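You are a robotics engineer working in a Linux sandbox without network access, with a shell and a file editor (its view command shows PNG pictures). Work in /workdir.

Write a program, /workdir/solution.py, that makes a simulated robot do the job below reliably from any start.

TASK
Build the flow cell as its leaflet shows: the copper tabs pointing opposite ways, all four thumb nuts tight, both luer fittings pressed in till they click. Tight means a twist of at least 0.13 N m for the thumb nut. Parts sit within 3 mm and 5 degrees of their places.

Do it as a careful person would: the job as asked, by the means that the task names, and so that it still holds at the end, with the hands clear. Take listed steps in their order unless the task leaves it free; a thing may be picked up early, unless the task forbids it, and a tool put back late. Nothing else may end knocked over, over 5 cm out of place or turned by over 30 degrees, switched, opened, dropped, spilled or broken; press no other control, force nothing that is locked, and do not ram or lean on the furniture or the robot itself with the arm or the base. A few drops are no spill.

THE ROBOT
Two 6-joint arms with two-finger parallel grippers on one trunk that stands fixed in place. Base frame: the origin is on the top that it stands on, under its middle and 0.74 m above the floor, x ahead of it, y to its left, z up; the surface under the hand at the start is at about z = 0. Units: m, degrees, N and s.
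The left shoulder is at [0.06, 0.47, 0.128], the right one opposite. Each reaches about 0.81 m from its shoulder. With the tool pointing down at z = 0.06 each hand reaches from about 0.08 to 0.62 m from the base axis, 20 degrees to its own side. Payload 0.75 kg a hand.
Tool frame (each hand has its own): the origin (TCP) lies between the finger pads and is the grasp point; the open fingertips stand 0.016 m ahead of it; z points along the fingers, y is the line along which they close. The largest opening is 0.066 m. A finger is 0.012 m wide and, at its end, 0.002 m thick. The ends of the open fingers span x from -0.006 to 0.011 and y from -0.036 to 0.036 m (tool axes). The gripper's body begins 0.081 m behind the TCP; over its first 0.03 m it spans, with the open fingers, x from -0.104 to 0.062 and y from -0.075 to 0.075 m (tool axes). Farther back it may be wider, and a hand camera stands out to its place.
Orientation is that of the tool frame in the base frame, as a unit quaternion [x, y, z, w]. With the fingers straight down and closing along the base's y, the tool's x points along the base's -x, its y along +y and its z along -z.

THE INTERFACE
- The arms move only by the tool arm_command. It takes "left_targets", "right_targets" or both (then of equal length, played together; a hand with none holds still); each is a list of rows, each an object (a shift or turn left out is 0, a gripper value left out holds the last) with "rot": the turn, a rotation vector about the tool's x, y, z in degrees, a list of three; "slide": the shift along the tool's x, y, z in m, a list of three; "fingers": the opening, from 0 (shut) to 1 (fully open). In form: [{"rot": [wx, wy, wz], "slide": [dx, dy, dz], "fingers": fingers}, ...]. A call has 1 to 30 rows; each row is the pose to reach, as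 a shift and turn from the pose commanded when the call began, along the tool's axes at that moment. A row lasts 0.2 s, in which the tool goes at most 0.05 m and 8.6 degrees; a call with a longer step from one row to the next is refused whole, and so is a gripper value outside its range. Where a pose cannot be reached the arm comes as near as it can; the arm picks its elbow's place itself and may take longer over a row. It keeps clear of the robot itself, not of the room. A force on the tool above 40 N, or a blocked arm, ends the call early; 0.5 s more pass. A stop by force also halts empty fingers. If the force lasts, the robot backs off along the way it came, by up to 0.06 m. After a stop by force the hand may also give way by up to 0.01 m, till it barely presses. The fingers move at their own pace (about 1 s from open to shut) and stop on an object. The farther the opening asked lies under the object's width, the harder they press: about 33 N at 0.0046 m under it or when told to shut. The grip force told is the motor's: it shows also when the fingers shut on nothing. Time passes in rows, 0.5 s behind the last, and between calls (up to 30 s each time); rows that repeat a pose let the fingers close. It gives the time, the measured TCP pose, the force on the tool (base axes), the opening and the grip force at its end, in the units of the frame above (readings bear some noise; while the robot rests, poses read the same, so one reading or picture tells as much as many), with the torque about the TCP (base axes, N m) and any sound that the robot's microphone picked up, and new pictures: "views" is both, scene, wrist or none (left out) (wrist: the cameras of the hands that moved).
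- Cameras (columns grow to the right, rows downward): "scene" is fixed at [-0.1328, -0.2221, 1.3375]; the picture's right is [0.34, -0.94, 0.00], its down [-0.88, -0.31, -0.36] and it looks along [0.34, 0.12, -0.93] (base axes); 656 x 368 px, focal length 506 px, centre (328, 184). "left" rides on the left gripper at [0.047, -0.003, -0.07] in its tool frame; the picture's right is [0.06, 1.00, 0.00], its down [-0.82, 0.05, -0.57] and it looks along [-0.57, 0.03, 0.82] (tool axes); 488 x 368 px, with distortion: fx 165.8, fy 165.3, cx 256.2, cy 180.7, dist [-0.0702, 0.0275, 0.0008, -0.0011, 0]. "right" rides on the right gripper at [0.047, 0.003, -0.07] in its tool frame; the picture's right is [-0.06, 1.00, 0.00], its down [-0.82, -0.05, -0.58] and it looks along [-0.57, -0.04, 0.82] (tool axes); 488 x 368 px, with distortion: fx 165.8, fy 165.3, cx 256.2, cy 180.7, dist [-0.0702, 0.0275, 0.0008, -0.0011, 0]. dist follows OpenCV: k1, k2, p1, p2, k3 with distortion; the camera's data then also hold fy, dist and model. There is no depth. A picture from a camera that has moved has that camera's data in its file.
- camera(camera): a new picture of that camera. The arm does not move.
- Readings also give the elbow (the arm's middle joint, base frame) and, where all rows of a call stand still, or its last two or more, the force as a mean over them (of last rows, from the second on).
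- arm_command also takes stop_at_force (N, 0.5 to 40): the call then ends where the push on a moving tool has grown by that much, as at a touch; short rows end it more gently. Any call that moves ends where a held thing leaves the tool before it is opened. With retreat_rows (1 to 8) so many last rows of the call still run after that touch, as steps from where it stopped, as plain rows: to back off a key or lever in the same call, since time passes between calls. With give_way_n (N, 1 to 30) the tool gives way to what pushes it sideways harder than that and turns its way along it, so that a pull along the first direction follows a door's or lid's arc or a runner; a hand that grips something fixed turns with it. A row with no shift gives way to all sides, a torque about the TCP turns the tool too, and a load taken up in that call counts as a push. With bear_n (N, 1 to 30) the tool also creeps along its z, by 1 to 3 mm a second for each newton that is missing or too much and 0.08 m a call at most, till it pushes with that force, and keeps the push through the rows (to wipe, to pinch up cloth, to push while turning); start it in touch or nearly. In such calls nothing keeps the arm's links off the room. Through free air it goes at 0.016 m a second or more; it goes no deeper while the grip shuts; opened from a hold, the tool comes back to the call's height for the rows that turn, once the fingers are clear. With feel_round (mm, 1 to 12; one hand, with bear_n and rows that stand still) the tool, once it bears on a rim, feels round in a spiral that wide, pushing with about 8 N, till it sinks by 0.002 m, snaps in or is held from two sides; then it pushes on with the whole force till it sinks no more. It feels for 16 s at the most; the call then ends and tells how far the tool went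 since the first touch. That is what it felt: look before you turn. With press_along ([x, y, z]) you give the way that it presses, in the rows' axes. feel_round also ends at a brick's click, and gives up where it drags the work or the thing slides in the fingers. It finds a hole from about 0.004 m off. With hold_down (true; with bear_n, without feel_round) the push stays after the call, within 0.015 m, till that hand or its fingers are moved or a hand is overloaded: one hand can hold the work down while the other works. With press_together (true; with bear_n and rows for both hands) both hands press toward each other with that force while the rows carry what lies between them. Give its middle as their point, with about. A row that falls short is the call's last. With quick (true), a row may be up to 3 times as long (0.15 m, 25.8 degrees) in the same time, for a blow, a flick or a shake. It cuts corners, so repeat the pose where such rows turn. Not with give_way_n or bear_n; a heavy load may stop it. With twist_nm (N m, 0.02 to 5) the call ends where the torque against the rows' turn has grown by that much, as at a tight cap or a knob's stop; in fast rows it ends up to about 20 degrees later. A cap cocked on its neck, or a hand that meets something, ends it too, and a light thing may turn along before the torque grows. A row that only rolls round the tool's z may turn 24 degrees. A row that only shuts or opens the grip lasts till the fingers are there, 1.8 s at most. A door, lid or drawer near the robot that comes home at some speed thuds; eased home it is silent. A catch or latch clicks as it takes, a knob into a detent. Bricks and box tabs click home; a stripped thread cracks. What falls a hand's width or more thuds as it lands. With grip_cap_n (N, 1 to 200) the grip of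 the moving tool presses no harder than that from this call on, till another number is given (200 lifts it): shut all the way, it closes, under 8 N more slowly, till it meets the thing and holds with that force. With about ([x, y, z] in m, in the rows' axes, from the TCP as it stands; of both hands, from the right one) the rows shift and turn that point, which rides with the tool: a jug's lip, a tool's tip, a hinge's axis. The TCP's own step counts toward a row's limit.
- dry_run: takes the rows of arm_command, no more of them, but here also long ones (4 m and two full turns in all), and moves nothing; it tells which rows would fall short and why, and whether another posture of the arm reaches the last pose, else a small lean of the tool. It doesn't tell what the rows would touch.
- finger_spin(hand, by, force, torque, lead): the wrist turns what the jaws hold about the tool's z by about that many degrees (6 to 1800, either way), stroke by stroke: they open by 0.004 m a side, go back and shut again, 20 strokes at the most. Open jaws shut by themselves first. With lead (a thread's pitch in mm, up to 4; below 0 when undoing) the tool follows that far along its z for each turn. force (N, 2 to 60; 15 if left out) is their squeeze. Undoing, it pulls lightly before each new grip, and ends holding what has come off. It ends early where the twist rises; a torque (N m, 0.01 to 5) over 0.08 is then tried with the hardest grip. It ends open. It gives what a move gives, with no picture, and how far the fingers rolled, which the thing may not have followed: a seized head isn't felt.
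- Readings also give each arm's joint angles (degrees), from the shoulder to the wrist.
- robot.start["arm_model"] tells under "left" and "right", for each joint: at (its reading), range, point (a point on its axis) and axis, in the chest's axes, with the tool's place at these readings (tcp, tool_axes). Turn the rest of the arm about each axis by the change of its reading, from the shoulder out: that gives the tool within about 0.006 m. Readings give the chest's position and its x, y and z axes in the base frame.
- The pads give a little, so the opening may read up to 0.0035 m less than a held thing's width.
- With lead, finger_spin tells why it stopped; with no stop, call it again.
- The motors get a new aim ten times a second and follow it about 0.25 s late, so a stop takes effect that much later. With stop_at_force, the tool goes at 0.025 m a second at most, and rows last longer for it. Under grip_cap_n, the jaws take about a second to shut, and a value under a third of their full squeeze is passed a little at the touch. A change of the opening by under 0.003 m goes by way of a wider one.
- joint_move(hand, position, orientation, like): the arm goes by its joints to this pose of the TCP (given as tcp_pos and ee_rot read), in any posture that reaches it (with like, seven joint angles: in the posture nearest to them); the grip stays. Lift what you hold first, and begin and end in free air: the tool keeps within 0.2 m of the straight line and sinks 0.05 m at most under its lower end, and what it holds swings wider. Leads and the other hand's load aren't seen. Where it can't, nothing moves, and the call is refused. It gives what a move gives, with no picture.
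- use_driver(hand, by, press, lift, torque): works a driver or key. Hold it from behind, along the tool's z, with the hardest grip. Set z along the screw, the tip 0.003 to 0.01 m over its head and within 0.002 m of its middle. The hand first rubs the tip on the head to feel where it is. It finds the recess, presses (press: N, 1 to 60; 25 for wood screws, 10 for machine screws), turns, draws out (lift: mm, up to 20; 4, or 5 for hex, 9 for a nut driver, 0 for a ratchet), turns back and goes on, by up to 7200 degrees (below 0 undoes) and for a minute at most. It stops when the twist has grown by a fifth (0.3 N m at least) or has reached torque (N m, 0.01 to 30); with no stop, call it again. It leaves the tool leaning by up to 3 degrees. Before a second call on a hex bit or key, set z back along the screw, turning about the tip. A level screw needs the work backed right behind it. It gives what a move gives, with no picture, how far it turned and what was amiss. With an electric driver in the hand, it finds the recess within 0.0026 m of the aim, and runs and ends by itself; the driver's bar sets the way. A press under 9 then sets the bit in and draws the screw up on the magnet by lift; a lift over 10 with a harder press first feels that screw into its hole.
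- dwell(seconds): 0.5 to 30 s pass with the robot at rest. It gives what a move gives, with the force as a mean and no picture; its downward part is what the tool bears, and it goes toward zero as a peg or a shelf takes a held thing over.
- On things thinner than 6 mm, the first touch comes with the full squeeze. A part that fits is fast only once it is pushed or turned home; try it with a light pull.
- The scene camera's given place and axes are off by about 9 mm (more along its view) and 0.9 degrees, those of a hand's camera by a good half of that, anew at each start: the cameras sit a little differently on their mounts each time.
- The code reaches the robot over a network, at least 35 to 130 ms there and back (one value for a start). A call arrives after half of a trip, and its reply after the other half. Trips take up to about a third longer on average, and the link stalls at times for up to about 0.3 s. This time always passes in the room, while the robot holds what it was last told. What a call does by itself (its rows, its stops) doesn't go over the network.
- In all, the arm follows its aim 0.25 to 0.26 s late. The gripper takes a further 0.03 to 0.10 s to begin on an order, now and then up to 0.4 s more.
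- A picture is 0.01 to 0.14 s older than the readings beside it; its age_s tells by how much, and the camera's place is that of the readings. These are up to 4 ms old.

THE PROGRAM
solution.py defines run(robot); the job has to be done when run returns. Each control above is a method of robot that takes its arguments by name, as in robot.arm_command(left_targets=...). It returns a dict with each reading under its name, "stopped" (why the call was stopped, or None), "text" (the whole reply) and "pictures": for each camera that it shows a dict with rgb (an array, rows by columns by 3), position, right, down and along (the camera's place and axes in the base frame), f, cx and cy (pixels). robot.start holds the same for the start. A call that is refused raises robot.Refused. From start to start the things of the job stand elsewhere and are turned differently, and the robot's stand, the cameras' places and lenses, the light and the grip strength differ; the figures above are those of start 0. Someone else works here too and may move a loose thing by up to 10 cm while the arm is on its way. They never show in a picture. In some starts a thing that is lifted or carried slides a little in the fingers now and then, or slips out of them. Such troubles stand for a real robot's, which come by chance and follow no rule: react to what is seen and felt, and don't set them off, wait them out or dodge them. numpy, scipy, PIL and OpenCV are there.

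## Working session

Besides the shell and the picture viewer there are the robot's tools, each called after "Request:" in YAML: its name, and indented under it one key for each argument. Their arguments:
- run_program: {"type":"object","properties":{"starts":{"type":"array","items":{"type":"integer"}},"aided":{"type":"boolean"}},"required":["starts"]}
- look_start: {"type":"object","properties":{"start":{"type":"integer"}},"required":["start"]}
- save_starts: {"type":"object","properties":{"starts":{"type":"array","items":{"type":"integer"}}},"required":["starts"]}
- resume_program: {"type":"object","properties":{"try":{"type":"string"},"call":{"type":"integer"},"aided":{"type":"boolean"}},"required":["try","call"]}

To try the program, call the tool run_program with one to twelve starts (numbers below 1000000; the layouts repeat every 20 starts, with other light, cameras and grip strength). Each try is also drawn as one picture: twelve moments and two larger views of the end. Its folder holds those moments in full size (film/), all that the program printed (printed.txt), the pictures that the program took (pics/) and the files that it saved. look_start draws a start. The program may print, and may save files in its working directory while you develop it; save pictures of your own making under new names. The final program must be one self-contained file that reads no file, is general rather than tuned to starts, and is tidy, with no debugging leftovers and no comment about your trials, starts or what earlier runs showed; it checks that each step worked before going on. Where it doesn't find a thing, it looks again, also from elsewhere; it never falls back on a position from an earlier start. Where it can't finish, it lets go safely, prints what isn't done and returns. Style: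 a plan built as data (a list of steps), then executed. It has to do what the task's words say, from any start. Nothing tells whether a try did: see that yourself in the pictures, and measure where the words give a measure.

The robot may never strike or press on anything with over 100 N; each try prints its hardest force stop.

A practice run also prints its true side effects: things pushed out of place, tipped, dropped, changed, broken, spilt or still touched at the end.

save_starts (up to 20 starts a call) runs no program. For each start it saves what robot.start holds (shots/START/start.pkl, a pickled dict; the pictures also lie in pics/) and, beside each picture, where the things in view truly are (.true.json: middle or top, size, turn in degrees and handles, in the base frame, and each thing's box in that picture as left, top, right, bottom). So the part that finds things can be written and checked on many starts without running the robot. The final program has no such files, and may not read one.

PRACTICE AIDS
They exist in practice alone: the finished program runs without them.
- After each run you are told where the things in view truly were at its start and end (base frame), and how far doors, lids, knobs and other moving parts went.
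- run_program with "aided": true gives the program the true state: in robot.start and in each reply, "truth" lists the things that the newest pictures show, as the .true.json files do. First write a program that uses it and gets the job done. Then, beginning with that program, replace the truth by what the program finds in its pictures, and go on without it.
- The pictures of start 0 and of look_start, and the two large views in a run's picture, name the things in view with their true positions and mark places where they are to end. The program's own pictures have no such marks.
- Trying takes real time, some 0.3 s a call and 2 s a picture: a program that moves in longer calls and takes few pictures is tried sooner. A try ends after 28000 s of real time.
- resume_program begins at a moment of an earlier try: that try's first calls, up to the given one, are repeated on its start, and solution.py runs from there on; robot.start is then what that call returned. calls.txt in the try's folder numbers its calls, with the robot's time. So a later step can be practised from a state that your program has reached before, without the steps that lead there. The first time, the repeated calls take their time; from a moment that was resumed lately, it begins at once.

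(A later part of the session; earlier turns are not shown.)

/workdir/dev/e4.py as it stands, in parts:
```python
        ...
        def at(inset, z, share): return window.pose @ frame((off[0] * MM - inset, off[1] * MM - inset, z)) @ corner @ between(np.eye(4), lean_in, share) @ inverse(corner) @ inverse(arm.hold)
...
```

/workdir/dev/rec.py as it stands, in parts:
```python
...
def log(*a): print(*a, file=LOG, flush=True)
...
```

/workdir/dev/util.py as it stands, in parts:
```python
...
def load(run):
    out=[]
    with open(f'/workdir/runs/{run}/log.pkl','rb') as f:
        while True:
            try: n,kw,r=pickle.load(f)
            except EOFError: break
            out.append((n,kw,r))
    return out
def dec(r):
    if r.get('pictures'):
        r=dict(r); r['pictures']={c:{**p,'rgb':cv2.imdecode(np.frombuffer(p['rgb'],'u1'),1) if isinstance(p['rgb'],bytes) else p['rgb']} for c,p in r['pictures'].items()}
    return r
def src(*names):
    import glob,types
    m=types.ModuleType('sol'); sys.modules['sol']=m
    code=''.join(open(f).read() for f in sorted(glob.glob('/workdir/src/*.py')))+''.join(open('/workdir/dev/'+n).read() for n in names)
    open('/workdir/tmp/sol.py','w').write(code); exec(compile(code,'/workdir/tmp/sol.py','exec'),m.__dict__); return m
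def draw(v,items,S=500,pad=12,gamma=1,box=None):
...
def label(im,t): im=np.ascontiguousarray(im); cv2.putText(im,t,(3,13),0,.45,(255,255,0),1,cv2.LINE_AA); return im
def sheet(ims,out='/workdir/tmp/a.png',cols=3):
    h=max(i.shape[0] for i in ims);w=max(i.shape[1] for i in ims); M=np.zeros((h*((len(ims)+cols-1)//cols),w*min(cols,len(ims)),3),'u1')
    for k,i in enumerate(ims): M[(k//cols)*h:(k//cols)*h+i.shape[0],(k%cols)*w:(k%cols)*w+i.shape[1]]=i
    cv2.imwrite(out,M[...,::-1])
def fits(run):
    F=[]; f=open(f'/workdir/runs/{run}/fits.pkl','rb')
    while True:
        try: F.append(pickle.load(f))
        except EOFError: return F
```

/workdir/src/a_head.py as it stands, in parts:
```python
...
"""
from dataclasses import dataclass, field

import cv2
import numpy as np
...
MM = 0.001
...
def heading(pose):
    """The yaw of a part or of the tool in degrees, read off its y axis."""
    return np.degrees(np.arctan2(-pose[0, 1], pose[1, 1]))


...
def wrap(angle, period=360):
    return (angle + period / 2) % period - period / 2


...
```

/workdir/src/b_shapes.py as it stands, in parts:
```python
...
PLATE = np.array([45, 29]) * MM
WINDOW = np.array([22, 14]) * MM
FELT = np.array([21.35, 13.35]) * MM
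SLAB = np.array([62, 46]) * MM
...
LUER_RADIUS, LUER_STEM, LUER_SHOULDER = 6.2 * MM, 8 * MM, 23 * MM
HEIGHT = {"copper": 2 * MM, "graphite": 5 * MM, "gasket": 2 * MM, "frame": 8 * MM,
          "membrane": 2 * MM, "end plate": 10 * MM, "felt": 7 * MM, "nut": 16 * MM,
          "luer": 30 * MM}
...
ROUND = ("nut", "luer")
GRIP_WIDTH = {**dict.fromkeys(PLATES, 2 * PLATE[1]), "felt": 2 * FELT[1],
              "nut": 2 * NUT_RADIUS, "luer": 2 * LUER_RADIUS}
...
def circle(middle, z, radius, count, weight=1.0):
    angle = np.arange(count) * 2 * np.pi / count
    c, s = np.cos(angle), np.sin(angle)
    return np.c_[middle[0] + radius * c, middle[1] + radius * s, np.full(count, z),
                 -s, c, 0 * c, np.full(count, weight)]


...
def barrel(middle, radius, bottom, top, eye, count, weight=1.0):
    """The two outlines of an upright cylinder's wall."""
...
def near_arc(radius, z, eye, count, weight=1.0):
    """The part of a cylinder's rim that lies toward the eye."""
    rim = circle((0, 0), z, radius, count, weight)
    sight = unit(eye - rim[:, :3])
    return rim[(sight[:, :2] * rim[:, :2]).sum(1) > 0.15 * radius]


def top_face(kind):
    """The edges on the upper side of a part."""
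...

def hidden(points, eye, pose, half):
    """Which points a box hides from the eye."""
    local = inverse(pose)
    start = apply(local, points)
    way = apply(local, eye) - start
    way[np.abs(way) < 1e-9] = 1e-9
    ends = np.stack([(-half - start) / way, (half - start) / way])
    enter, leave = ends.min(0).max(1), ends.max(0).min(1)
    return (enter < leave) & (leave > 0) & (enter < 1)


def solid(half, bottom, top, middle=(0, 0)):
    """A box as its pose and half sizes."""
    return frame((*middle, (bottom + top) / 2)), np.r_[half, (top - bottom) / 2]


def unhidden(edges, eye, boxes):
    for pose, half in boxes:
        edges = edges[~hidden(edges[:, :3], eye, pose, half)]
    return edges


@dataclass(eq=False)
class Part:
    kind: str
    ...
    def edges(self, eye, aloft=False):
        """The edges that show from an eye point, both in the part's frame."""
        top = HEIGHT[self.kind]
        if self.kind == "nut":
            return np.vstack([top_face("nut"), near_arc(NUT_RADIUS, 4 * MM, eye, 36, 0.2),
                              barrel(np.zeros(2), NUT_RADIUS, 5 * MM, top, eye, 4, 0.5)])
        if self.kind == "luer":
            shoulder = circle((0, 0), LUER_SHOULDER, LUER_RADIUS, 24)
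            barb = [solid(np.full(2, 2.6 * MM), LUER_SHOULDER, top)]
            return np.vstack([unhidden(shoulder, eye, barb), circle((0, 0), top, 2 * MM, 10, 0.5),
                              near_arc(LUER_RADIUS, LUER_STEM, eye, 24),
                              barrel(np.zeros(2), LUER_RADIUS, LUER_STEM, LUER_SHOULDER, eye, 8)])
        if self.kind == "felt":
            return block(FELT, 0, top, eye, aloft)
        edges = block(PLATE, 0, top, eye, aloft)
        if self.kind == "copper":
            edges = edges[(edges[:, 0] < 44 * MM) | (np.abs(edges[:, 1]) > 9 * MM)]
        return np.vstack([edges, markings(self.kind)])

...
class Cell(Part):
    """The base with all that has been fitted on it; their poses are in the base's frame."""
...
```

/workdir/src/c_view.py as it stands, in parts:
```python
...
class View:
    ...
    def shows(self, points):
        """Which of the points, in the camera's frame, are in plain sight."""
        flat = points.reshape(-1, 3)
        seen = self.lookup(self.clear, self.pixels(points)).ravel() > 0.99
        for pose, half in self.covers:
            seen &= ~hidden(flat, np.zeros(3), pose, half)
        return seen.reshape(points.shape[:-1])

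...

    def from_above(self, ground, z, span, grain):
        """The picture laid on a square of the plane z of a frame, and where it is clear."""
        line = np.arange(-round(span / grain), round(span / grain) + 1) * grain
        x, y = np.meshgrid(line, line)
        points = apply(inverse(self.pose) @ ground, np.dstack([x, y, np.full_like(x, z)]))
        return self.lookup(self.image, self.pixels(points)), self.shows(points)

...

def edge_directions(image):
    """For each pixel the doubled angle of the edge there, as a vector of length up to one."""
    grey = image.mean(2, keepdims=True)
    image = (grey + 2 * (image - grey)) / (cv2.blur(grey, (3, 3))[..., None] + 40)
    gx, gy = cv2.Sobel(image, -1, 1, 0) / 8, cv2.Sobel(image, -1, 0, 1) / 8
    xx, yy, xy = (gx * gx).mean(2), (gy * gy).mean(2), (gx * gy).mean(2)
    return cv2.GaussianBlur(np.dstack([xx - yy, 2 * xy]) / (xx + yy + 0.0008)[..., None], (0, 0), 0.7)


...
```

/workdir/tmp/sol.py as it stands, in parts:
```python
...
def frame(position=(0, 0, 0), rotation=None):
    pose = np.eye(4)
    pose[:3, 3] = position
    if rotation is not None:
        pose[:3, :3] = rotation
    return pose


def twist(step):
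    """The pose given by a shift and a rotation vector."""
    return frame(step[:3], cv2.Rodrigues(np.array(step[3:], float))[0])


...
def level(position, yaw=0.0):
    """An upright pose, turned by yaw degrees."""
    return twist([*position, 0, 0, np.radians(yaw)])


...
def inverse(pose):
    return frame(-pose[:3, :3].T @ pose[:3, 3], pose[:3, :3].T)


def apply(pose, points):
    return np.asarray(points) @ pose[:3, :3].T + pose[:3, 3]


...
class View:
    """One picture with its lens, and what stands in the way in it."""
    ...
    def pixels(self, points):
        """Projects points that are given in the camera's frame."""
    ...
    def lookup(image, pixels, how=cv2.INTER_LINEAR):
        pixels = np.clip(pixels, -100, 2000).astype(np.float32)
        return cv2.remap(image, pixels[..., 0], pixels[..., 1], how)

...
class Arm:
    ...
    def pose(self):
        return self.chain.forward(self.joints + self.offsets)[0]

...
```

View /workdir/tmp/a.png

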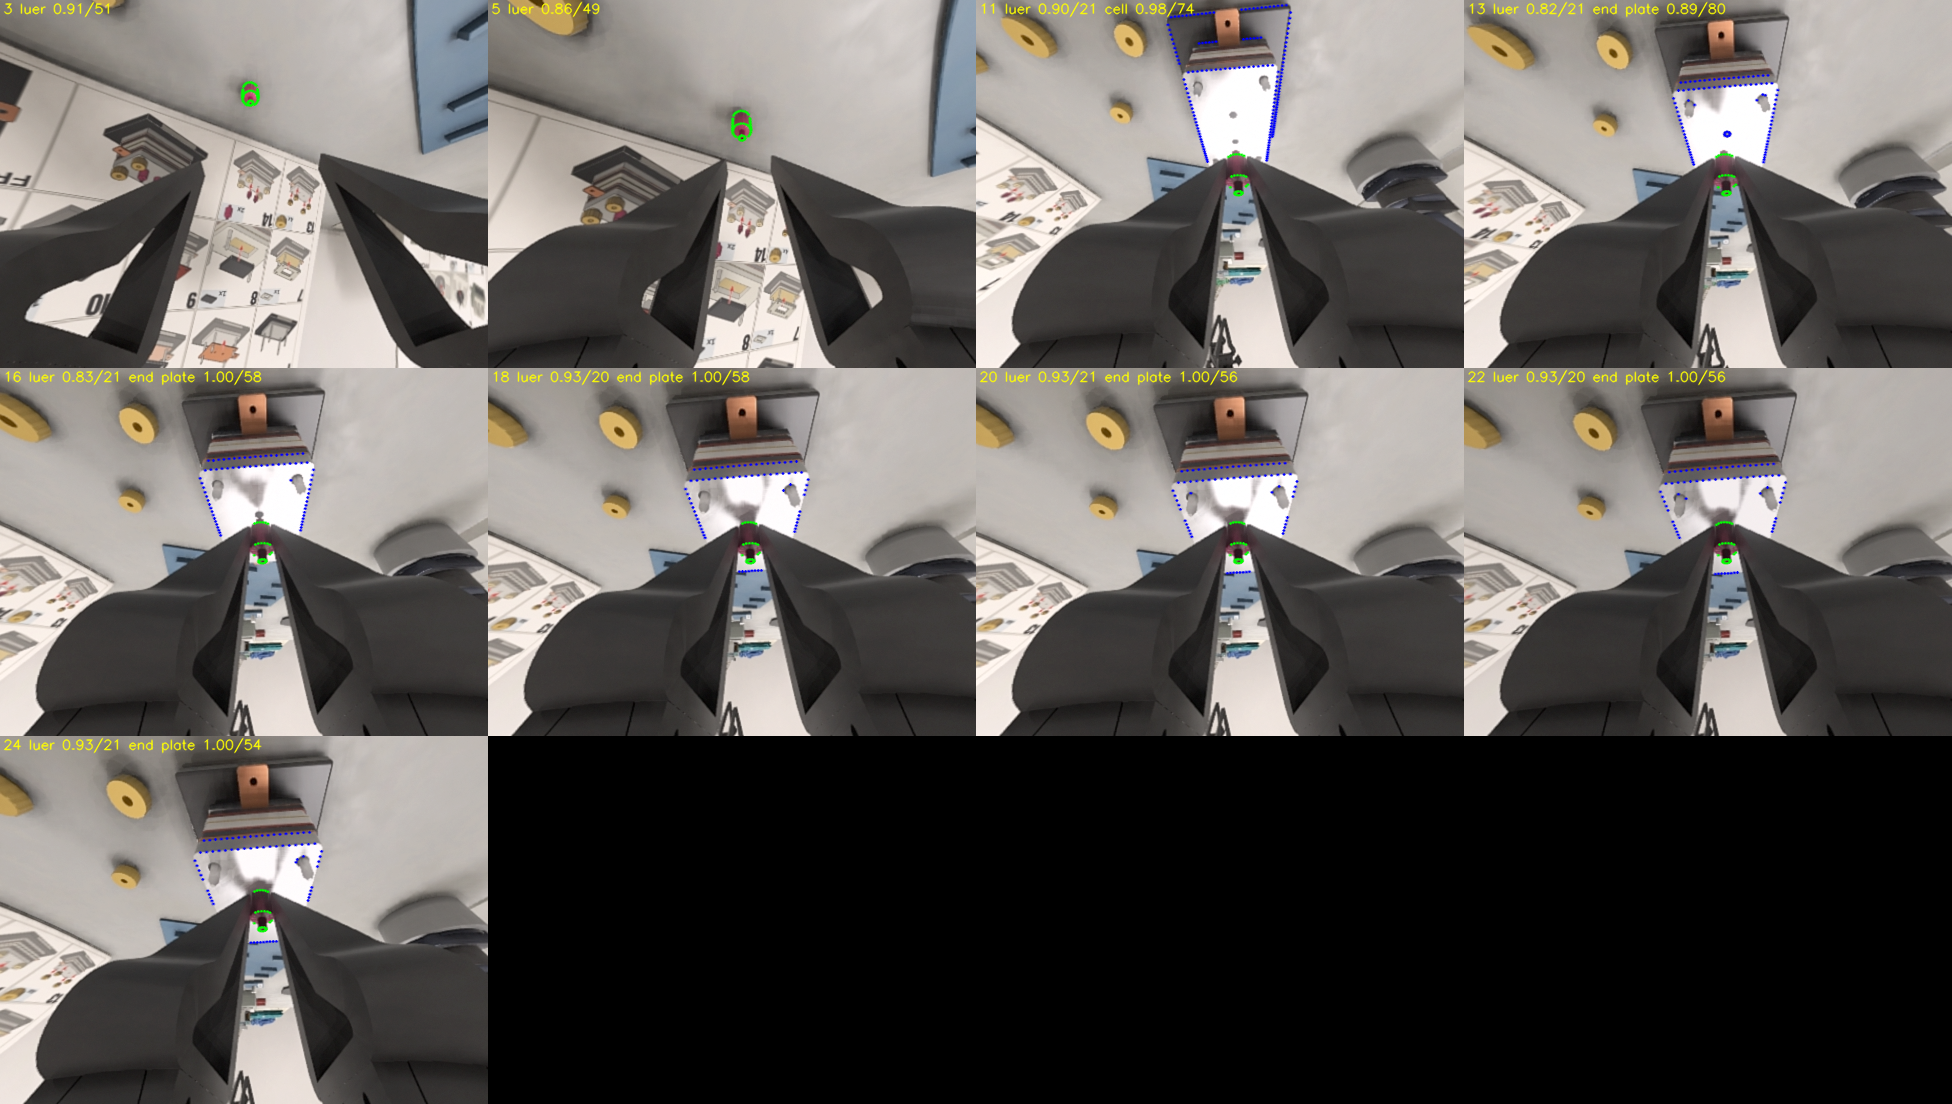

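```bash
cd /workdir
cd dev; python3 - <<'E'
from util import *
L=load('021_start1'); print({k:v for k,v in L[23][2].items() if 'hear' in k or 'sound' in k}); print(list(L[23][2].keys()))
ims=[]
for n in (0,3,5,6,10,11,12,14,17):
    s=pickle.load(open(f'/workdir/shots/{n}/start.pkl','rb')); ims.append(label(np.asarray(s['pictures']['scene']['rgb']).copy(),str(n)))
sheet(ims,cols=3)
E
grep -h "width" ../runs/0{08,09,10,11}*/trace.txt | awk '{print $3}' | sort -n | uniq -c | head -30
```

```text
{'heard': 'snap'}
['stopped', 'text', 'clock', 'left_tcp_pos', 'left_ee_rot', 'left_wrist_force', 'left_torque', 'left_grip_width', 'left_grip_force', 'left_joint angles', 'left_elbow', 'right_tcp_pos', 'right_ee_rot', 'right_wrist_force', 'right_torque', 'right_grip_width', 'right_grip_force', 'right_joint angles', 'right_elbow', "right joints allow a turn about the tool's z of", 'chest position', 'chest axes', 'heard', 'truth', 'pictures']
      1 28.4
      1 28.5
      1 28.6
      1 28.7
      1 28.9
      1 29.4
      1 29.5
      1 29.6
      1 32.2
      1 32.3
      3 32.6
      5 32.7
      5 32.8
      3 32.9
      1 33.1
      3 33.2
      1 33.4
```

View /workdir/tmp/a.png

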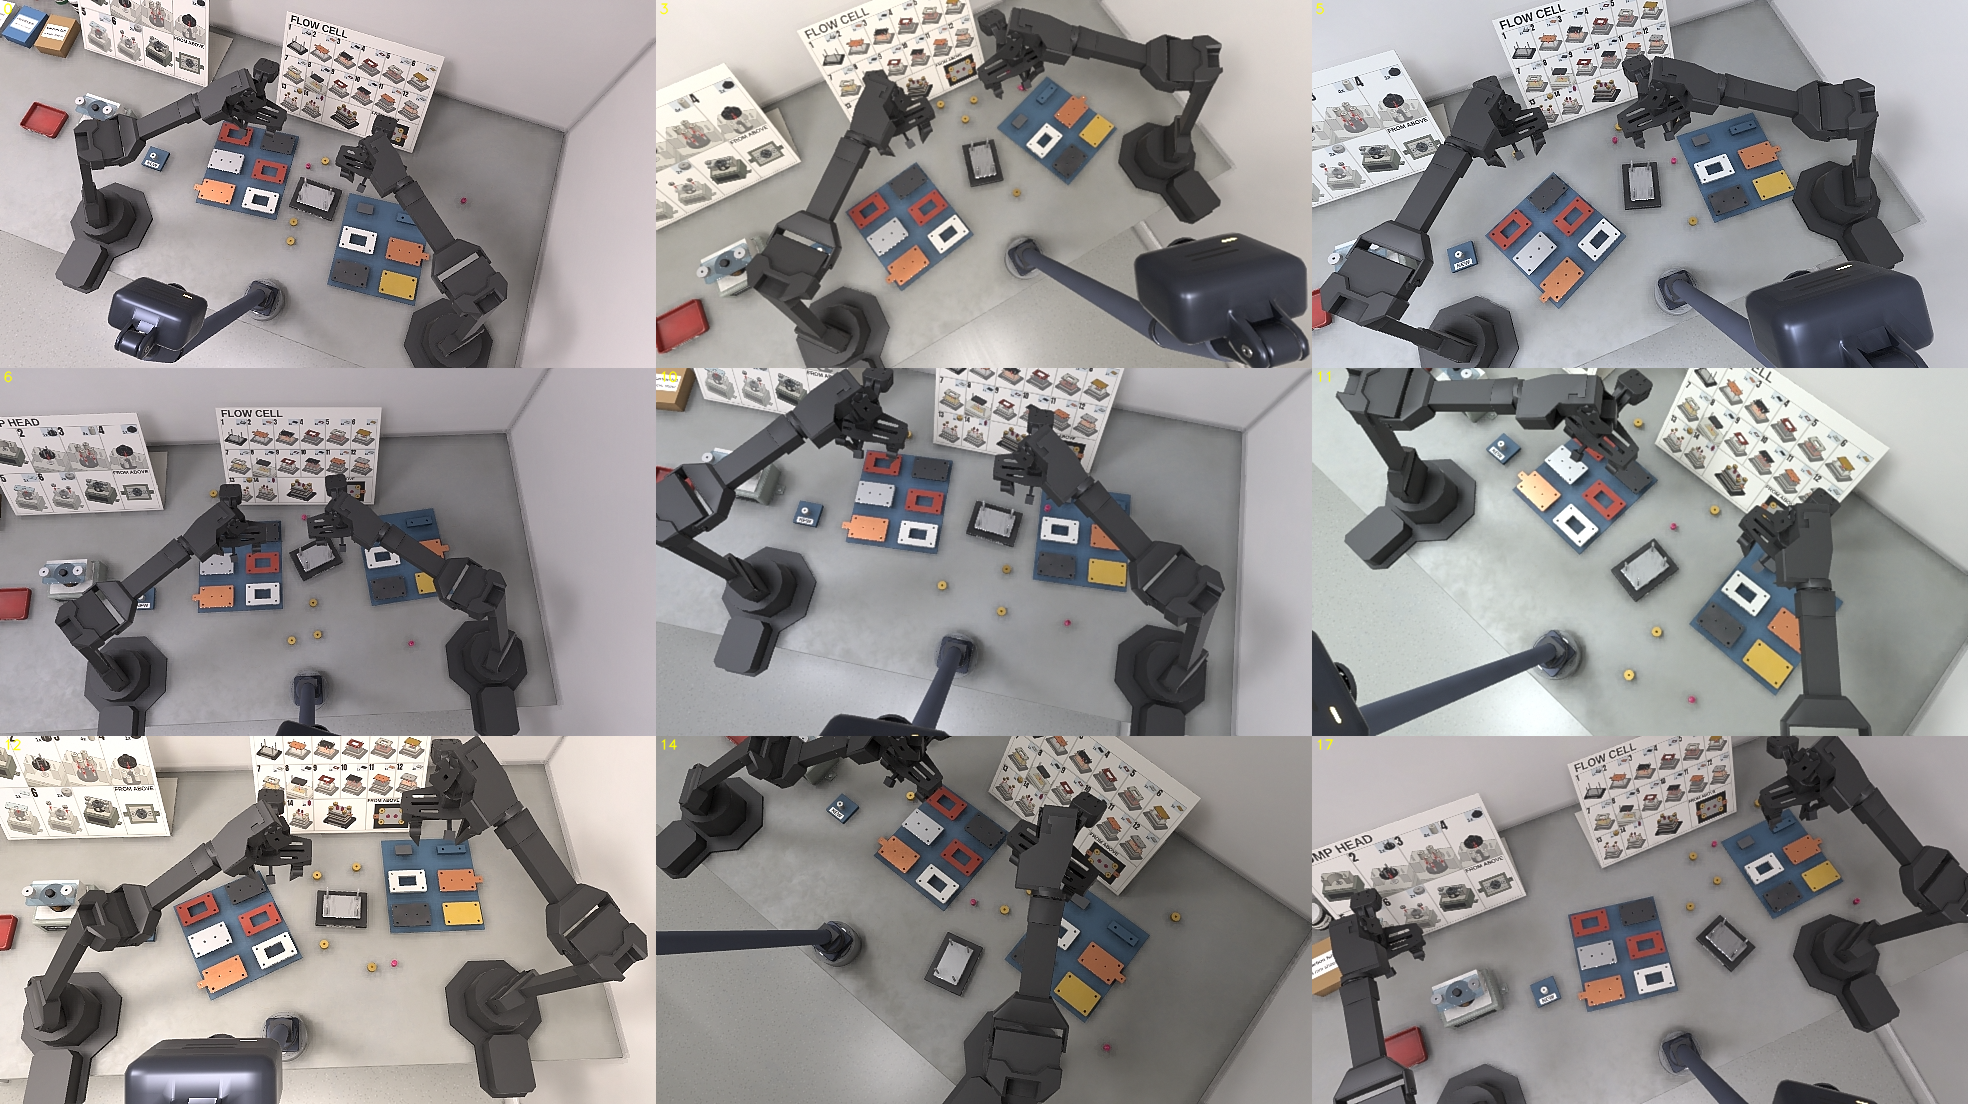

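```bash
cd /workdir/dev; cat > scn.py <<'E'
from util import *
import json
from scipy.optimize import least_squares
m=src(); np.set_printoptions(precision=2,suppress=True,linewidth=200)
KIND = {"copper collector": "copper", "graphite electrode": "graphite", "flow frame": "frame", "membrane plate": "membrane", "carbon felt block": "felt", "thumb nut": "nut", "cell base": "cell", "luer fitting": "luer"}
def things(tr): return tr["things"] if isinstance(tr, dict) else tr
def parts(tr):
    out=[]
    for t in things(tr):
        k = KIND.get(t["name"], t["name"]); T = m.level((*t["centre"][:2], t["foot_top_z"][0]), t["yaw"])
        if k == "copper": T = T @ m.frame((-0.01, 0, 0))
        if k in m.HEIGHT or k=='cell': out.append((k,T,t))
    return out
def shot(n,cam='scene'):
    s=pickle.load(open(f'/workdir/shots/{n}/start.pkl','rb')); tr=json.load(open(f'/workdir/shots/{n}/pics/000_{cam}.true.json'))
    return s,m.View(s['pictures'][cam]),parts(tr)
def true_pose(v,P):
    P=[p for p in P if p[0] not in('cell',)]
    X=np.array([p[2]['centre'] for p in P]); U=np.array([[(p[2]['box'][0]+p[2]['box'][2])/2,(p[2]['box'][1]+p[2]['box'][3])/2] for p in P])
    f=lambda x:np.r_[(v.pixels(m.apply(m.inverse(v.pose@m.twist(x)),X))-U).ravel(),x[:3]/.03,x[3:]/.05]
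    return v.pose@m.twist(least_squares(f,np.zeros(6),loss='cauchy',f_scale=.7).x)
E
cat > c1.py <<'E'
from scn import *
D={}
for n in range(20):
    s,v,P=shot(n); T=true_pose(v,P)
    rgb=v.image.reshape(-1,3); g=rgb.mean(1); sat=np.ptp(rgb,axis=1)/(g+1)
    w=np.median(rgb[(sat<.25)&(g>np.percentile(g,35))],0)
    err=[np.linalg.norm((m.apply(v.pose@m.inverse(T),p[1][:3,3])-p[1][:3,3])) for p in P]
    print(n,w.round(),'err',np.round(np.mean(err)*1000),len(P),len(s['pictures']['scene'].get('dist',[])))
    for k,Tp,t in P:
        h=m.HEIGHT.get(k,.012)
        pts={'felt':[(x,y) for x in(-.012,0,.012) for y in (-.005,.005)],'nut':[(.005,0),(-.005,0),(0,.005),(0,-.005)],'cell':[(x,y) for x in (-.054,.054) for y in (-.03,0,.03)]}.get(k,[(x,y) for x in (-.022,-.01,0,.01,.022) for y in (-.0215,.0215)]+[(x,y) for x in(-.034,.034) for y in(-.008,0,.008)])
        c=v.lookup(v.image,v.pixels(m.apply(m.inverse(T)@Tp,np.c_[pts,np.full(len(pts),h)]))[None])[0]
        D.setdefault(k,[]).append(np.median(c,0)/w)
        if k=='gasket':
            c=v.lookup(v.image,v.pixels(m.apply(m.inverse(T)@Tp,np.array([(0,.04,-.012),(0,-.04,-.012),(.055,0,-.012),(-.055,0,-.012)])))[None])[0]; D.setdefault('mat',[]).append(np.median(c,0)/w)
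for k,c in D.items():
    c=np.array(c); l=np.log(c); f=np.c_[l.mean(1),l[:,0]-l[:,1],l[:,1]-l[:,2]]
    print(k,len(c),'L',np.percentile(f[:,0],[3,15,50,85,97]),'r/g',np.percentile(f[:,1],[3,15,50,85,97]),'g/b',np.percentile(f[:,2],[3,15,50,85,97]))
E
python3 c1.py
```

```text
Traceback (most recent call last):
  File "/workdir/dev/c1.py", line 4, in <module>
    s,v,P=shot(n); T=true_pose(v,P)
                     ~~~~~~~~~^^^^^
  File "/workdir/dev/scn.py", line 19, in true_pose
    X=np.array([p[2]['centre'] for p in P]); U=np.array([[(p[2]['box'][0]+p[2]['box'][2])/2,(p[2]['box'][1]+p[2]['box'][3])/2] for p in P])
                                                           ~~~~^^^^^^^
KeyError: 'box'
```

```bash
cd /workdir/dev; sed -i "s/P=\[p for p in P if p\[0\] not in('cell',)\]/P=[p for p in P if p[0] not in('cell',) and 'box' in p[2]]/" scn.py; sed -i "s/    for k,Tp,t in P:/    for k,Tp,t in P:\n        if 'box' not in t: continue/" c1.py; python3 c1.py
```

```text
0 [193. 184. 185.] err 21.0 16 0
1 [169. 173. 168.] err 24.0 16 0
2 [152. 156. 160.] err 12.0 16 0
3 [184. 179. 173.] err 17.0 16 0
4 [193. 194. 194.] err 29.0 16 0
5 [182. 184. 189.] err 10.0 16 0
6 [170. 165. 169.] err 40.0 16 0
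7 [183. 179. 171.] err 21.0 16 0
8 [206. 178. 163.] err 19.0 16 0
9 [151. 149. 146.] err 5.0 16 0
10 [165. 166. 168.] err 24.0 16 0
11 [194. 199. 196.] err 18.0 16 0
12 [207. 198. 188.] err 10.0 16 0
13 [177. 176. 168.] err 16.0 16 0
14 [146. 144. 140.] err 38.0 16 0
15 [178. 166. 163.] err 11.0 16 0
16 [159. 152. 145.] err 17.0 16 0
17 [156. 151. 152.] err 20.0 16 0
18 [211. 215. 212.] err 8.0 16 0
19 [188. 186. 200.] err 17.0 16 0
cell 20 L [-1.29 -1.2  -1.13 -1.01 -0.94] r/g [-0.02 -0.01  0.    0.01  0.03] g/b [-0.04 -0.04 -0.03 -0.02 -0.01]
copper 40 L [-1.04 -0.45 -0.26 -0.07  0.09] r/g [0.03 0.3  0.41 0.45 0.46] g/b [-0.03  0.25  0.32  0.33  0.34]
graphite 39 L [-1.16 -0.95 -0.89 -0.83 -0.82] r/g [-0.02 -0.01 -0.    0.01  0.01] g/b [-0.06 -0.06 -0.05 -0.04 -0.03]
gasket 38 L [-1.17 -0.76 -0.64 -0.56 -0.5 ] r/g [0.1  0.55 0.73 0.76 0.79] g/b [-0.01  0.1   0.12  0.13  0.15]
mat 38 L [-1.25 -0.79 -0.64 -0.54 -0.37] r/g [-0.21 -0.19 -0.09  0.03  0.3 ] g/b [-0.21 -0.21 -0.19 -0.1  -0.03]
frame 40 L [-0.69  0.17  0.23  0.29  0.34] r/g [-0.03 -0.    0.    0.01  0.01] g/b [-0.03 -0.01  0.    0.01  0.02]
membrane 20 L [-0.99 -0.34 -0.27 -0.22 -0.17] r/g [0.06 0.18 0.19 0.19 0.2 ] g/b [0.05 0.68 0.71 0.73 0.74]
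end plate 20 L [-0.28  0.03  0.1   0.2   0.24] r/g [-0.01 -0.01 -0.    0.    0.01] g/b [-0.03 -0.03 -0.02 -0.02 -0.01]
felt 17 L [-1.05 -0.81 -0.71 -0.63 -0.59] r/g [-0.03 -0.03 -0.02 -0.01 -0.  ] g/b [-0.06 -0.05 -0.05 -0.04 -0.03]
nut 73 L [-0.48 -0.39 -0.28 -0.19 -0.07] r/g [0.15 0.16 0.17 0.18 0.19] g/b [0.46 0.5  0.53 0.55 0.57]
```

```bash
cd /workdir/dev; cat > c2.py <<'E'
from scn import *
D={}
def tones(v):
    logs=np.log(v.image+4); light=logs.mean(2); ok=np.zeros(light.shape,bool); ok[:200]=True
    plain=(np.ptp(logs,axis=2)<.25)&(light>np.percentile(light[ok],25))&ok
    logs=logs-np.median(logs[plain],0); return np.dstack([logs.mean(2),logs[...,0]-logs[...,1],logs[...,1]-logs[...,2]])
def body(k):
    h=m.HEIGHT.get(k,.012)
    pts={'luer':[(.004,0),(-.004,0),(0,.004),(0,-.004)],'felt':[(x,y) for x in(-.012,0,.012) for y in (-.005,.005)],'nut':[(.006,0),(-.006,0),(0,.006),(0,-.006)],'cell':[(x,y) for x in (-.054,.054) for y in (-.03,0,.03)]}.get(k,[(x,y) for x in (-.022,-.01,0,.01,.022) for y in (-.0215,.0215)]+[(x,y) for x in(-.034,.034) for y in(-.008,0,.008)])
    return np.c_[pts,np.full(len(pts),.023 if k=='luer' else h)]
for n in range(20):
  for cam in('left','right'):
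    s,v,P=shot(n,cam); t3=tones(v)
    for k,Tp,t in P:
        if 'box' not in t: continue
        b=t['box']; c=np.array([(b[0]+b[2])/2,(b[1]+b[3])/2])
        if b[3]>175 or b[1]<3 or b[0]<3 or b[2]>484: continue
        U=v.pixels(m.apply(m.inverse(v.pose)@Tp,body(k))); U+=c-v.pixels(m.apply(m.inverse(v.pose),np.array(t['centre'])))
        D.setdefault(k,[]).append(np.median(v.lookup(t3,U[None])[0],0))
for run in ('011_start1','011_start2','009_start0','016_start1','017_start1','021_start1'):
    L=load(run)
    for e in fits(run):
        if e[0] and e[5]>.8 and e[1] in m.HEIGHT:
            v=m.View(dec(L[e[0][0]][2])['pictures'][e[0][1]]); U=v.pixels(m.apply(e[3],body(e[1])))
            D.setdefault(e[1]+' near',[]).append(np.median(v.lookup(tones(v),U[None])[0],0))
for k,f in sorted(D.items()):
    f=np.array(f); q=[0,10,50,90,100]
    print(k.ljust(15),len(f),'L',np.percentile(f[:,0],q),'hue',np.percentile(np.degrees(np.arctan2(f[:,2],f[:,1])),q).round(),'sat',np.percentile(np.hypot(f[:,1],f[:,2]),q))
E
python3 c2.py; python3 - <<'E'
from util import *
m=src(); L=load('021_start1'); ims=[]
for e in fits('021_start1'):
    if e[1]=='luer' and e[0][0] in (11,13,18):
        v=m.View(dec(L[e[0][0]][2])['pictures']['right']); ims.append(label(draw(v,[(e[3],e[4])],S=420,gamma=.55,box=(235,140,290,205)),f'{e[0][0]} {e[5]:.2f}'))
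sheet([ims[0],ims[1],ims[-2],ims[-1]],cols=4)
E
```

```text
cell            22 L [-1.16 -1.   -0.59 -0.15 -0.07] hue [-106.  -94.  -85.  -72.  -55.] sat [0.01 0.02 0.03 0.04 0.04]
copper          27 L [-0.26 -0.25 -0.18  0.44  0.5 ] hue [-126.    1.   36.   49.   91.] sat [0.02 0.04 0.52 0.54 0.55]
copper near     49 L [-0.58 -0.46 -0.18  0.21  0.46] hue [34. 35. 36. 38. 56.] sat [0.27 0.42 0.51 0.53 0.55]
end plate       18 L [0.14 0.24 0.34 0.53 0.58] hue [-161. -133.  -97.  -72.  178.] sat [0.01 0.01 0.03 0.04 0.08]
end plate near  21 L [-0.18 -0.16  0.21  0.25  0.37] hue [-136.  -97.  -91.  -45.    6.] sat [0.01 0.01 0.04 0.04 0.05]
felt            30 L [-0.98 -0.62 -0.5  -0.45 -0.42] hue [-133. -116. -111. -105. -103.] sat [0.02 0.05 0.05 0.06 0.19]
felt near       54 L [-1.29 -1.27 -1.12 -0.39 -0.34] hue [-127. -114. -104.  -91.  -11.] sat [0.02 0.03 0.05 0.06 0.07]
frame           32 L [0.01 0.25 0.37 0.44 0.48] hue [-171. -120.  -68.   36.  120.] sat [0.   0.   0.01 0.03 0.11]
frame near      77 L [-0.76 -0.37  0.02  0.28  0.4 ] hue [-140.  -64.   -4.   29.   39.] sat [0.01 0.01 0.01 0.02 0.04]
gasket          51 L [-0.7  -0.53 -0.44 -0.33 -0.26] hue [-37.   6.   8.  10.  11.] sat [0.01 0.63 0.7  0.75 0.81]
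gasket near     33 L [-1.08 -0.92 -0.72 -0.45 -0.43] hue [ 7.  9. 10. 11. 13.] sat [0.65 0.72 0.78 0.8  0.81]
graphite        39 L [-0.87 -0.77 -0.6  -0.49 -0.36] hue [-109.  -96.  -93.  -87.  -75.] sat [0.03 0.05 0.05 0.06 0.08]
graphite near   39 L [-1.02 -0.87 -0.7  -0.45 -0.42] hue [-97. -94. -89. -82. -67.] sat [0.03 0.04 0.04 0.05 0.06]
luer near       19 L [-0.79 -0.78 -0.75 -0.66 -0.49] hue [-27. -25. -24. -24. -23.] sat [0.57 0.6  0.63 1.1  1.13]
membrane        12 L [-0.14 -0.13 -0.08 -0.06 -0.05] hue [74. 74. 75. 75. 78.] sat [0.68 0.68 0.69 0.72 0.72]
membrane near   29 L [-0.35 -0.32 -0.3   0.07  0.16] hue [69. 70. 71. 73. 74.] sat [0.41 0.52 0.57 0.59 0.69]
nut             63 L [-0.72 -0.27 -0.09  0.22  0.46] hue [-178.   68.   71.   74.  102.] sat [0.03 0.22 0.48 0.56 0.65]
nut near        9 L [-0.52 -0.51 -0.36 -0.22 -0.22] hue [72. 72. 74. 74. 74.] sat [0.62 0.63 0.65 0.65 0.67]
```

View /workdir/tmp/a.png

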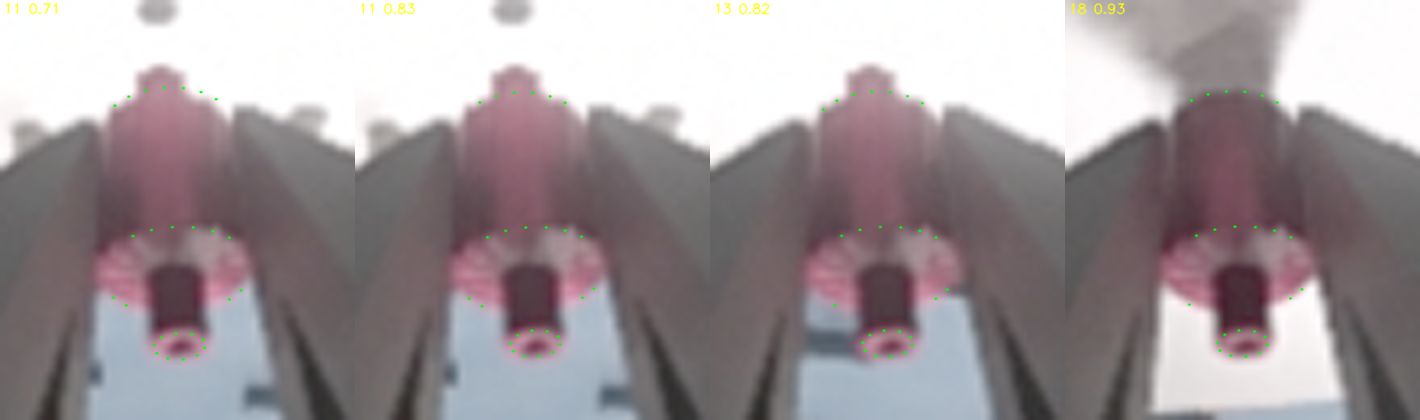

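```bash
cd /workdir; python3 - <<'E'
p='src/b_shapes.py'; s=open(p).read()
s=s.replace('''GRIP_WIDTH = {''','''HUES = {"luer": -24, "gasket": 9, "copper": 38, "nut": 72, "membrane": 73}
DARK, SHINY = ("graphite", "felt", "cell"), ("copper", "nut")
GRIP_WIDTH = {''')
s=s.replace('''def hidden(points''','''def inset(kind, points):
    """How far points lie inside a part's outline as seen from above; below zero outside."""
    def box(half, x=0.0):
        return (half - np.abs(points - (x, 0))).min(-1)

    if kind in ROUND:
        return GRIP_WIDTH[kind] / 2 - np.linalg.norm(points, axis=-1)
    if kind == "felt":
        return box(FELT)
    if kind == "cell":
        return np.minimum(box(SLAB), -box(PLATE + 2 * MM))
    if kind == "copper":
        return np.maximum(box(PLATE), box(np.array([20, 8]) * MM, 45 * MM))
    return np.minimum(box(PLATE), -box(WINDOW)) if kind in ("gasket", "frame") else box(PLATE)


def hidden(points''')
s=s.replace('''            shoulder = circle((0, 0), LUER_SHOULDER, LUER_RADIUS, 24)
            barb = [solid(np.full(2, 2.6 * MM), LUER_SHOULDER, top)]
            return np.vstack([unhidden(shoulder, eye, barb), circle((0, 0), top, 2 * MM, 10, 0.5),
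                              near_arc(LUER_RADIUS, LUER_STEM, eye, 24),
                              barrel(np.zeros(2), LUER_RADIUS, LUER_STEM, LUER_SHOULDER, eye, 8)])
''','''            return luer_edges(eye, aloft)
''')
s=s.replace('''@dataclass(eq=False)
class Part:''','''def luer_edges(eye, aloft):
    middle, top, thin = np.zeros(2), HEIGHT["luer"], np.full(2, 2.4 * MM)
    stem = np.vstack([near_arc(1.8 * MM, 0, eye, 14), barrel(middle, 1.8 * MM, 0, LUER_STEM, eye, 6)])
    stem = unhidden(stem, eye, [solid(np.full(2, LUER_RADIUS), LUER_STEM - 0.5 * MM, top)])
    foot = near_arc(LUER_RADIUS, LUER_STEM, eye, 24)
    rim = unhidden(top_face("luer"), eye, [solid(thin, LUER_SHOULDER, top)])
    return np.vstack([stem * np.r_[np.ones(6), 1 if aloft else 0.3], foot, rim,
                      barrel(middle, LUER_RADIUS, LUER_STEM, LUER_SHOULDER, eye, 8),
                      barrel(middle, 2.1 * MM, LUER_SHOULDER + 1 * MM, top - 1 * MM, eye, 3, 0.7),
                      circle(middle, top, 2.1 * MM, 10, 0.5)])


@dataclass(eq=False)
class Part:''')
open(p,'w').write(s)

p='src/a_head.py'; s=open(p).read()
s=s.replace("from dataclasses import dataclass, field\n","from dataclasses import dataclass, field\nfrom functools import cached_property\n")
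s+='''

def ramp(value, low, high):
    """Zero at low, one at high."""
    return np.clip((value - low) / (high - low), 0, 1)
'''
open(p,'w').write(s)

p='src/c_view.py'; s=open(p).read()
a=s.index("    def from_above("); b=s.index("def edge_directions(")
s=s[:a]+'''    @cached_property
    def tones(self):
        """Lightness, redness and yellowness as logarithms, against the picture's plain grey."""
        logs = np.log(self.image + 4)
        light = logs.mean(2)
        plain = (np.ptp(logs, axis=2) < 0.25) & (self.clear > 0)
        logs -= np.median(logs[plain & (light >= np.percentile(light[plain], 35))], 0)
        return np.dstack([logs.mean(2), logs[..., 0] - logs[..., 1], logs[..., 1] - logs[..., 2]])

    def paint(self, kind):
        """How well each pixel has the colour of a kind of part, from zero to one."""
        light, red, yellow = np.moveaxis(self.tones, -1, 0)
        strength = np.hypot(red, yellow)
        if kind not in HUES:
            shade = ramp(light, -0.15, -0.4) if kind in DARK else ramp(light, -0.4, -0.1)
            return (shade * ramp(strength, 0.19, 0.1)).astype(np.float32)
        off = np.abs(wrap(np.degrees(np.arctan2(yellow, red)) - HUES[kind]))
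        paint = ramp(off, 22, 11) * ramp(strength, 0.1, 0.3)
        glare = ramp(self.image.min(2), 225, 250) * (kind in SHINY)
        return np.maximum(paint, 0.5 * glare).astype(np.float32)

    def from_above(self, ground, z, size, grain):
        """Where a grid on the plane z of a frame lies in the picture, and where it is clear."""
        x, y = np.meshgrid(*(np.arange(-half, half + 1) * grain for half in size))
        points = apply(inverse(self.pose) @ ground, np.dstack([x, y, np.full_like(x, z)]))
        return self.pixels(points), cv2.erode(self.shows(points).astype(np.float32), np.ones((3, 3)))

    def match(self, part, ground, span, yaws, grain, count=4):
        """The poses round ground at which a part's outline and colour match best: (score, pose)."""
        faces = part.faces()
        margin = int((max(np.hypot(*face[:, :2].T).max() for face in faces) + 0.009) / grain) + 1
        size = np.round(np.broadcast_to(span, 2) / grain).astype(int)
        grids = [self.from_above(ground, face[0, 2], size + margin, grain) for face in faces]
        fields = [edge_directions(self.lookup(self.image, pixels)) * clear[..., None] for pixels, clear in grids]
        paint = (self.lookup(self.paint(part.kind), grids[0][0]) - 0.5) * grids[0][1]
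        window = np.dstack(np.meshgrid(*[np.arange(-margin, margin + 1) * grain] * 2))
        whole, scores = sum(len(face) for face in faces), []
        for yaw in yaws:
            turn, total, seen = level((0, 0, 0), yaw), 0, 0
            for face, directions, (_, clear) in zip(faces, fields, grids):
                column, row = (np.round(apply(turn, face[:, :3])[:, :2] / grain).astype(int) + margin).T
                x, y = apply(turn, face[:, 3:6])[:, :2].T
                stencil = np.zeros((*window.shape[:2], 3))
                np.add.at(stencil, (row, column), np.c_[y * y - x * x, -2 * x * y, x * x + y * y])
                total = total + correlate(directions, stencil[..., :2])
                seen = seen + correlate(clear, stencil[..., 2])
            depth = inset(part.kind, window @ turn[:2, :2])
            inside, outside = depth > 1.2 * MM, (depth < -3 * MM) & (depth > -9 * MM)
            colour = correlate(paint, inside / inside.sum() - outside / outside.sum())
            scores.append((total / np.maximum(0.75 * seen + 0.25 * whole, 0.5 * whole) + colour) / 2)
        scores, found = np.array(scores), []
        for _ in range(count):
            turn, row, column = np.unravel_index(scores.argmax(), scores.shape)
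            place = (np.array([column, row]) - size) * grain
            found.append((scores[turn, row, column], ground @ level((*place, 0), yaws[turn])))
            near = max(margin // 3, 3)
            scores[:, max(row - near, 0):row + near + 1, max(column - near, 0):column + near + 1] = -1
        return found


def correlate(image, stencil):
    return cv2.matchTemplate(image.astype(np.float32), stencil.astype(np.float32), cv2.TM_CCORR)


'''+s[b:]
open(p,'w').write(s)
E
cd dev; cat > c3.py <<'E'
from scn import *
import time
from multiprocessing import Pool
cv2.setNumThreads(1)
def one(n):
    s,v,P=shot(n); v.pose=v.pose; T=true_pose(v,P); out={}
    for k in list(m.HEIGHT)+['cell']:
        part=m.Cell(k,None) if k=='cell' else m.Part(k,None); z=0 if k in m.ROUND or k=='cell' else .015
        t=time.time(); yaws=(0,) if k in m.ROUND else range(0,360 if k=='copper' else 180,5)
        F=v.match(part,m.level((.31,-.15,z)),(.33,.62),yaws,.0015 if k in m.ROUND else .0025,8)
        tr=[(m.apply(v.pose@m.inverse(T),p[1][:3,3]),m.heading(p[1])) for p in P if p[0]==k]
        out[k]=[(round(float(sc),2),any(np.hypot(*(x-Tp[:3,3])[:2])<.012 and (k in m.ROUND or abs(m.wrap(y-m.heading(Tp),360 if k=='copper' else 180))<9) for x,y in tr),Tp[:2,3].round(2)) for sc,Tp in F],len(tr),time.time()-t
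    return out
if __name__=='__main__':
    R=Pool(2).map(one,range(20))
    for k in R[0]:
        print(k,'time',round(R[0][k][2],1),'of',sum(r[k][1] for r in R))
        if k=='luer':
            print([[f[0] for f in r[k][0][:3]] for r in R]); continue
        print('  true ',sorted(f[0] for r in R for f in r[k][0] if f[1]))
        print('  false',[(f[0],n,*f[2].tolist()) for f,n in sorted(((f,n) for n,r in enumerate(R) for f in r[k][0] if not f[1]),key=lambda a:-a[0][0])[:6]])
E
time python3 c3.py
```

```text
copper time 3.4 of 40
  true  [0.26, 0.32, 0.38, 0.44, 0.49, 0.52, 0.57, 0.6, 0.73, 0.74, 0.74, 0.75, 0.75, 0.75, 0.76, 0.76, 0.76, 0.76, 0.76, 0.76, 0.76, 0.76, 0.77, 0.77, 0.77, 0.77, 0.77, 0.77, 0.77, 0.77, 0.77, 0.78, 0.78, 0.78, 0.79, 0.79, 0.79, 0.79]
  false [(0.73, 19, 0.27, -0.3), (0.44, 4, 0.37, -0.42), (0.43, 8, 0.38, -0.34), (0.43, 14, 0.3, 0.08), (0.42, 5, 0.24, -0.36), (0.42, 6, 0.24, 0.3)]
graphite time 2.3 of 40
  true  [0.39, 0.42, 0.49, 0.52, 0.54, 0.54, 0.57, 0.58, 0.58, 0.59, 0.59, 0.59, 0.61, 0.62, 0.62, 0.63, 0.68, 0.71, 0.71, 0.72, 0.72, 0.72, 0.72, 0.72, 0.72, 0.72, 0.73, 0.73, 0.73, 0.74, 0.74, 0.75, 0.75, 0.75]
  false [(0.74, 19, 0.19, -0.17), (0.6, 19, 0.4, 0.14), (0.48, 19, 0.55, -0.02), (0.42, 8, 0.3, -0.2), (0.42, 19, 0.19, -0.15), (0.42, 19, 0.19, -0.19)]
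gasket time 2.3 of 40
  true  [0.29, 0.38, 0.39, 0.4, 0.44, 0.45, 0.55, 0.64, 0.74, 0.74, 0.76, 0.81, 0.82, 0.83, 0.84, 0.84, 0.84, 0.84, 0.84, 0.84, 0.85, 0.85, 0.85, 0.85, 0.85, 0.85, 0.85, 0.85, 0.85, 0.86, 0.86, 0.86, 0.86, 0.88]
  false [(0.85, 19, 0.31, 0.14), (0.85, 19, 0.4, 0.26), (0.84, 14, 0.48, 0.05), (0.44, 8, 0.48, 0.28), (0.35, 1, 0.36, -0.25), (0.35, 6, 0.24, 0.14)]
frame time 2.3 of 40
  true  [0.36, 0.36, 0.61, 0.62, 0.65, 0.7, 0.74, 0.77, 0.77, 0.79, 0.79, 0.79, 0.79, 0.8, 0.8, 0.8, 0.8, 0.8, 0.8, 0.8, 0.8, 0.8, 0.8, 0.81, 0.81, 0.81, 0.81, 0.81, 0.81, 0.81, 0.82, 0.82, 0.83, 0.83, 0.83, 0.83, 0.84, 0.85, 0.85]
  false [(0.77, 19, 0.28, -0.17), (0.62, 19, 0.31, 0.26), (0.61, 15, 0.29, 0.19), (0.6, 5, 0.2, 0.28), (0.6, 9, 0.34, 0.26), (0.6, 17, 0.3, 0.11)]
membrane time 2.2 of 20
  true  [0.42, 0.67, 0.81, 0.81, 0.82, 0.83, 0.83, 0.83, 0.83, 0.84, 0.85, 0.85, 0.85, 0.85, 0.85, 0.86, 0.86, 0.86]
  false [(0.56, 19, 0.18, -0.29), (0.51, 7, 0.22, -0.4), (0.46, 2, 0.16, -0.29), (0.46, 8, 0.29, -0.32), (0.46, 11, 0.27, -0.31), (0.46, 11, 0.27, -0.36)]
end plate time 2.5 of 20
  true  [0.57, 0.62, 0.65, 0.66, 0.68, 0.7, 0.7, 0.7, 0.7, 0.7, 0.71, 0.72, 0.72, 0.73, 0.73, 0.74, 0.74, 0.75]
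  false [(0.76, 19, 0.31, 0.26), (0.73, 14, 0.17, -0.23), (0.72, 13, 0.3, -0.04), (0.7, 12, 0.3, -0.14), (0.69, 15, 0.2, 0.06), (0.68, 1, 0.36, -0.25)]
felt time 1.5 of 20
  true  [0.63, 0.77, 0.78, 0.79, 0.81, 0.82, 0.82, 0.83, 0.84, 0.84, 0.84, 0.85]
  false [(0.74, 19, 0.36, -0.17), (0.61, 19, 0.6, 0.47), (0.58, 8, 0.39, -0.18), (0.57, 11, 0.64, 0.11), (0.57, 11, 0.54, -0.01), (0.57, 16, 0.34, -0.17)]
nut time 0.5 of 80
  true  [0.41, 0.45, 0.46, 0.48, 0.48, 0.5, 0.52, 0.53, 0.54, 0.56, 0.6, 0.66, 0.68, 0.73, 0.75, 0.76, 0.77, 0.78, 0.79, 0.79, 0.79, 0.8, 0.8, 0.8, 0.8, 0.8, 0.81, 0.81, 0.81, 0.81, 0.82, 0.82, 0.82, 0.82, 0.82, 0.82, 0.82, 0.82, 0.82, 0.82, 0.82, 0.83, 0.83, 0.83, 0.83, 0.83, 0.83, 0.83, 0.83, 0.83, 0.84, 0.84, 0.85, 0.85, 0.85, 0.85, 0.85, 0.85, 0.86, 0.86, 0.86, 0.86, 0.86, 0.87, 0.87, 0.87, 0.87, 0.87, 0.87, 0.87, 0.87, 0.87, 0.88, 0.88, 0.88, 0.88, 0.88, 0.88, 0.89]
  false [(0.81, 7, 0.49, -0.41), (0.77, 4, 0.58, -0.22), (0.76, 4, 0.59, -0.28), (0.76, 14, 0.44, 0.14), (0.75, 2, 0.56, -0.14), (0.75, 13, 0.58, -0.14)]
luer time 0.4 of 0
[[0.83, 0.83, 0.6], [0.8, 0.73, 0.68], [0.85, 0.54, 0.51], [0.7, 0.7, 0.43], [0.91, 0.79, 0.79], [0.8, 0.75, 0.67], [0.9, 0.84, 0.65], [0.83, 0.77, 0.76], [0.87, 0.82, 0.65], [0.78, 0.78, 0.75], [0.9, 0.86, 0.55], [0.93, 0.89, 0.54], [0.88, 0.79, 0.79], [0.86, 0.77, 0.76], [0.9, 0.86, 0.73], [0.9, 0.76, 0.62], [0.77, 0.53, 0.4], [0.77, 0.76, 0.56], [0.88, 0.51, 0.49], [0.56, 0.54, 0.52]]
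cell time 3.8 of 20
  true  [0.41, 0.46, 0.47, 0.49, 0.5, 0.52, 0.52, 0.53, 0.53, 0.53, 0.53, 0.54, 0.56, 0.57, 0.58, 0.61, 0.62, 0.64, 0.69]
  false [(0.46, 19, 0.29, -0.02), (0.37, 13, 0.55, -0.17), (0.35, 19, 0.18, -0.16), (0.33, 8, 0.28, -0.16), (0.33, 13, 0.38, 0.4), (0.32, 8, 0.28, -0.2)]
real	3m50.035s
user	6m47.844s
sys	0m4.087s
```

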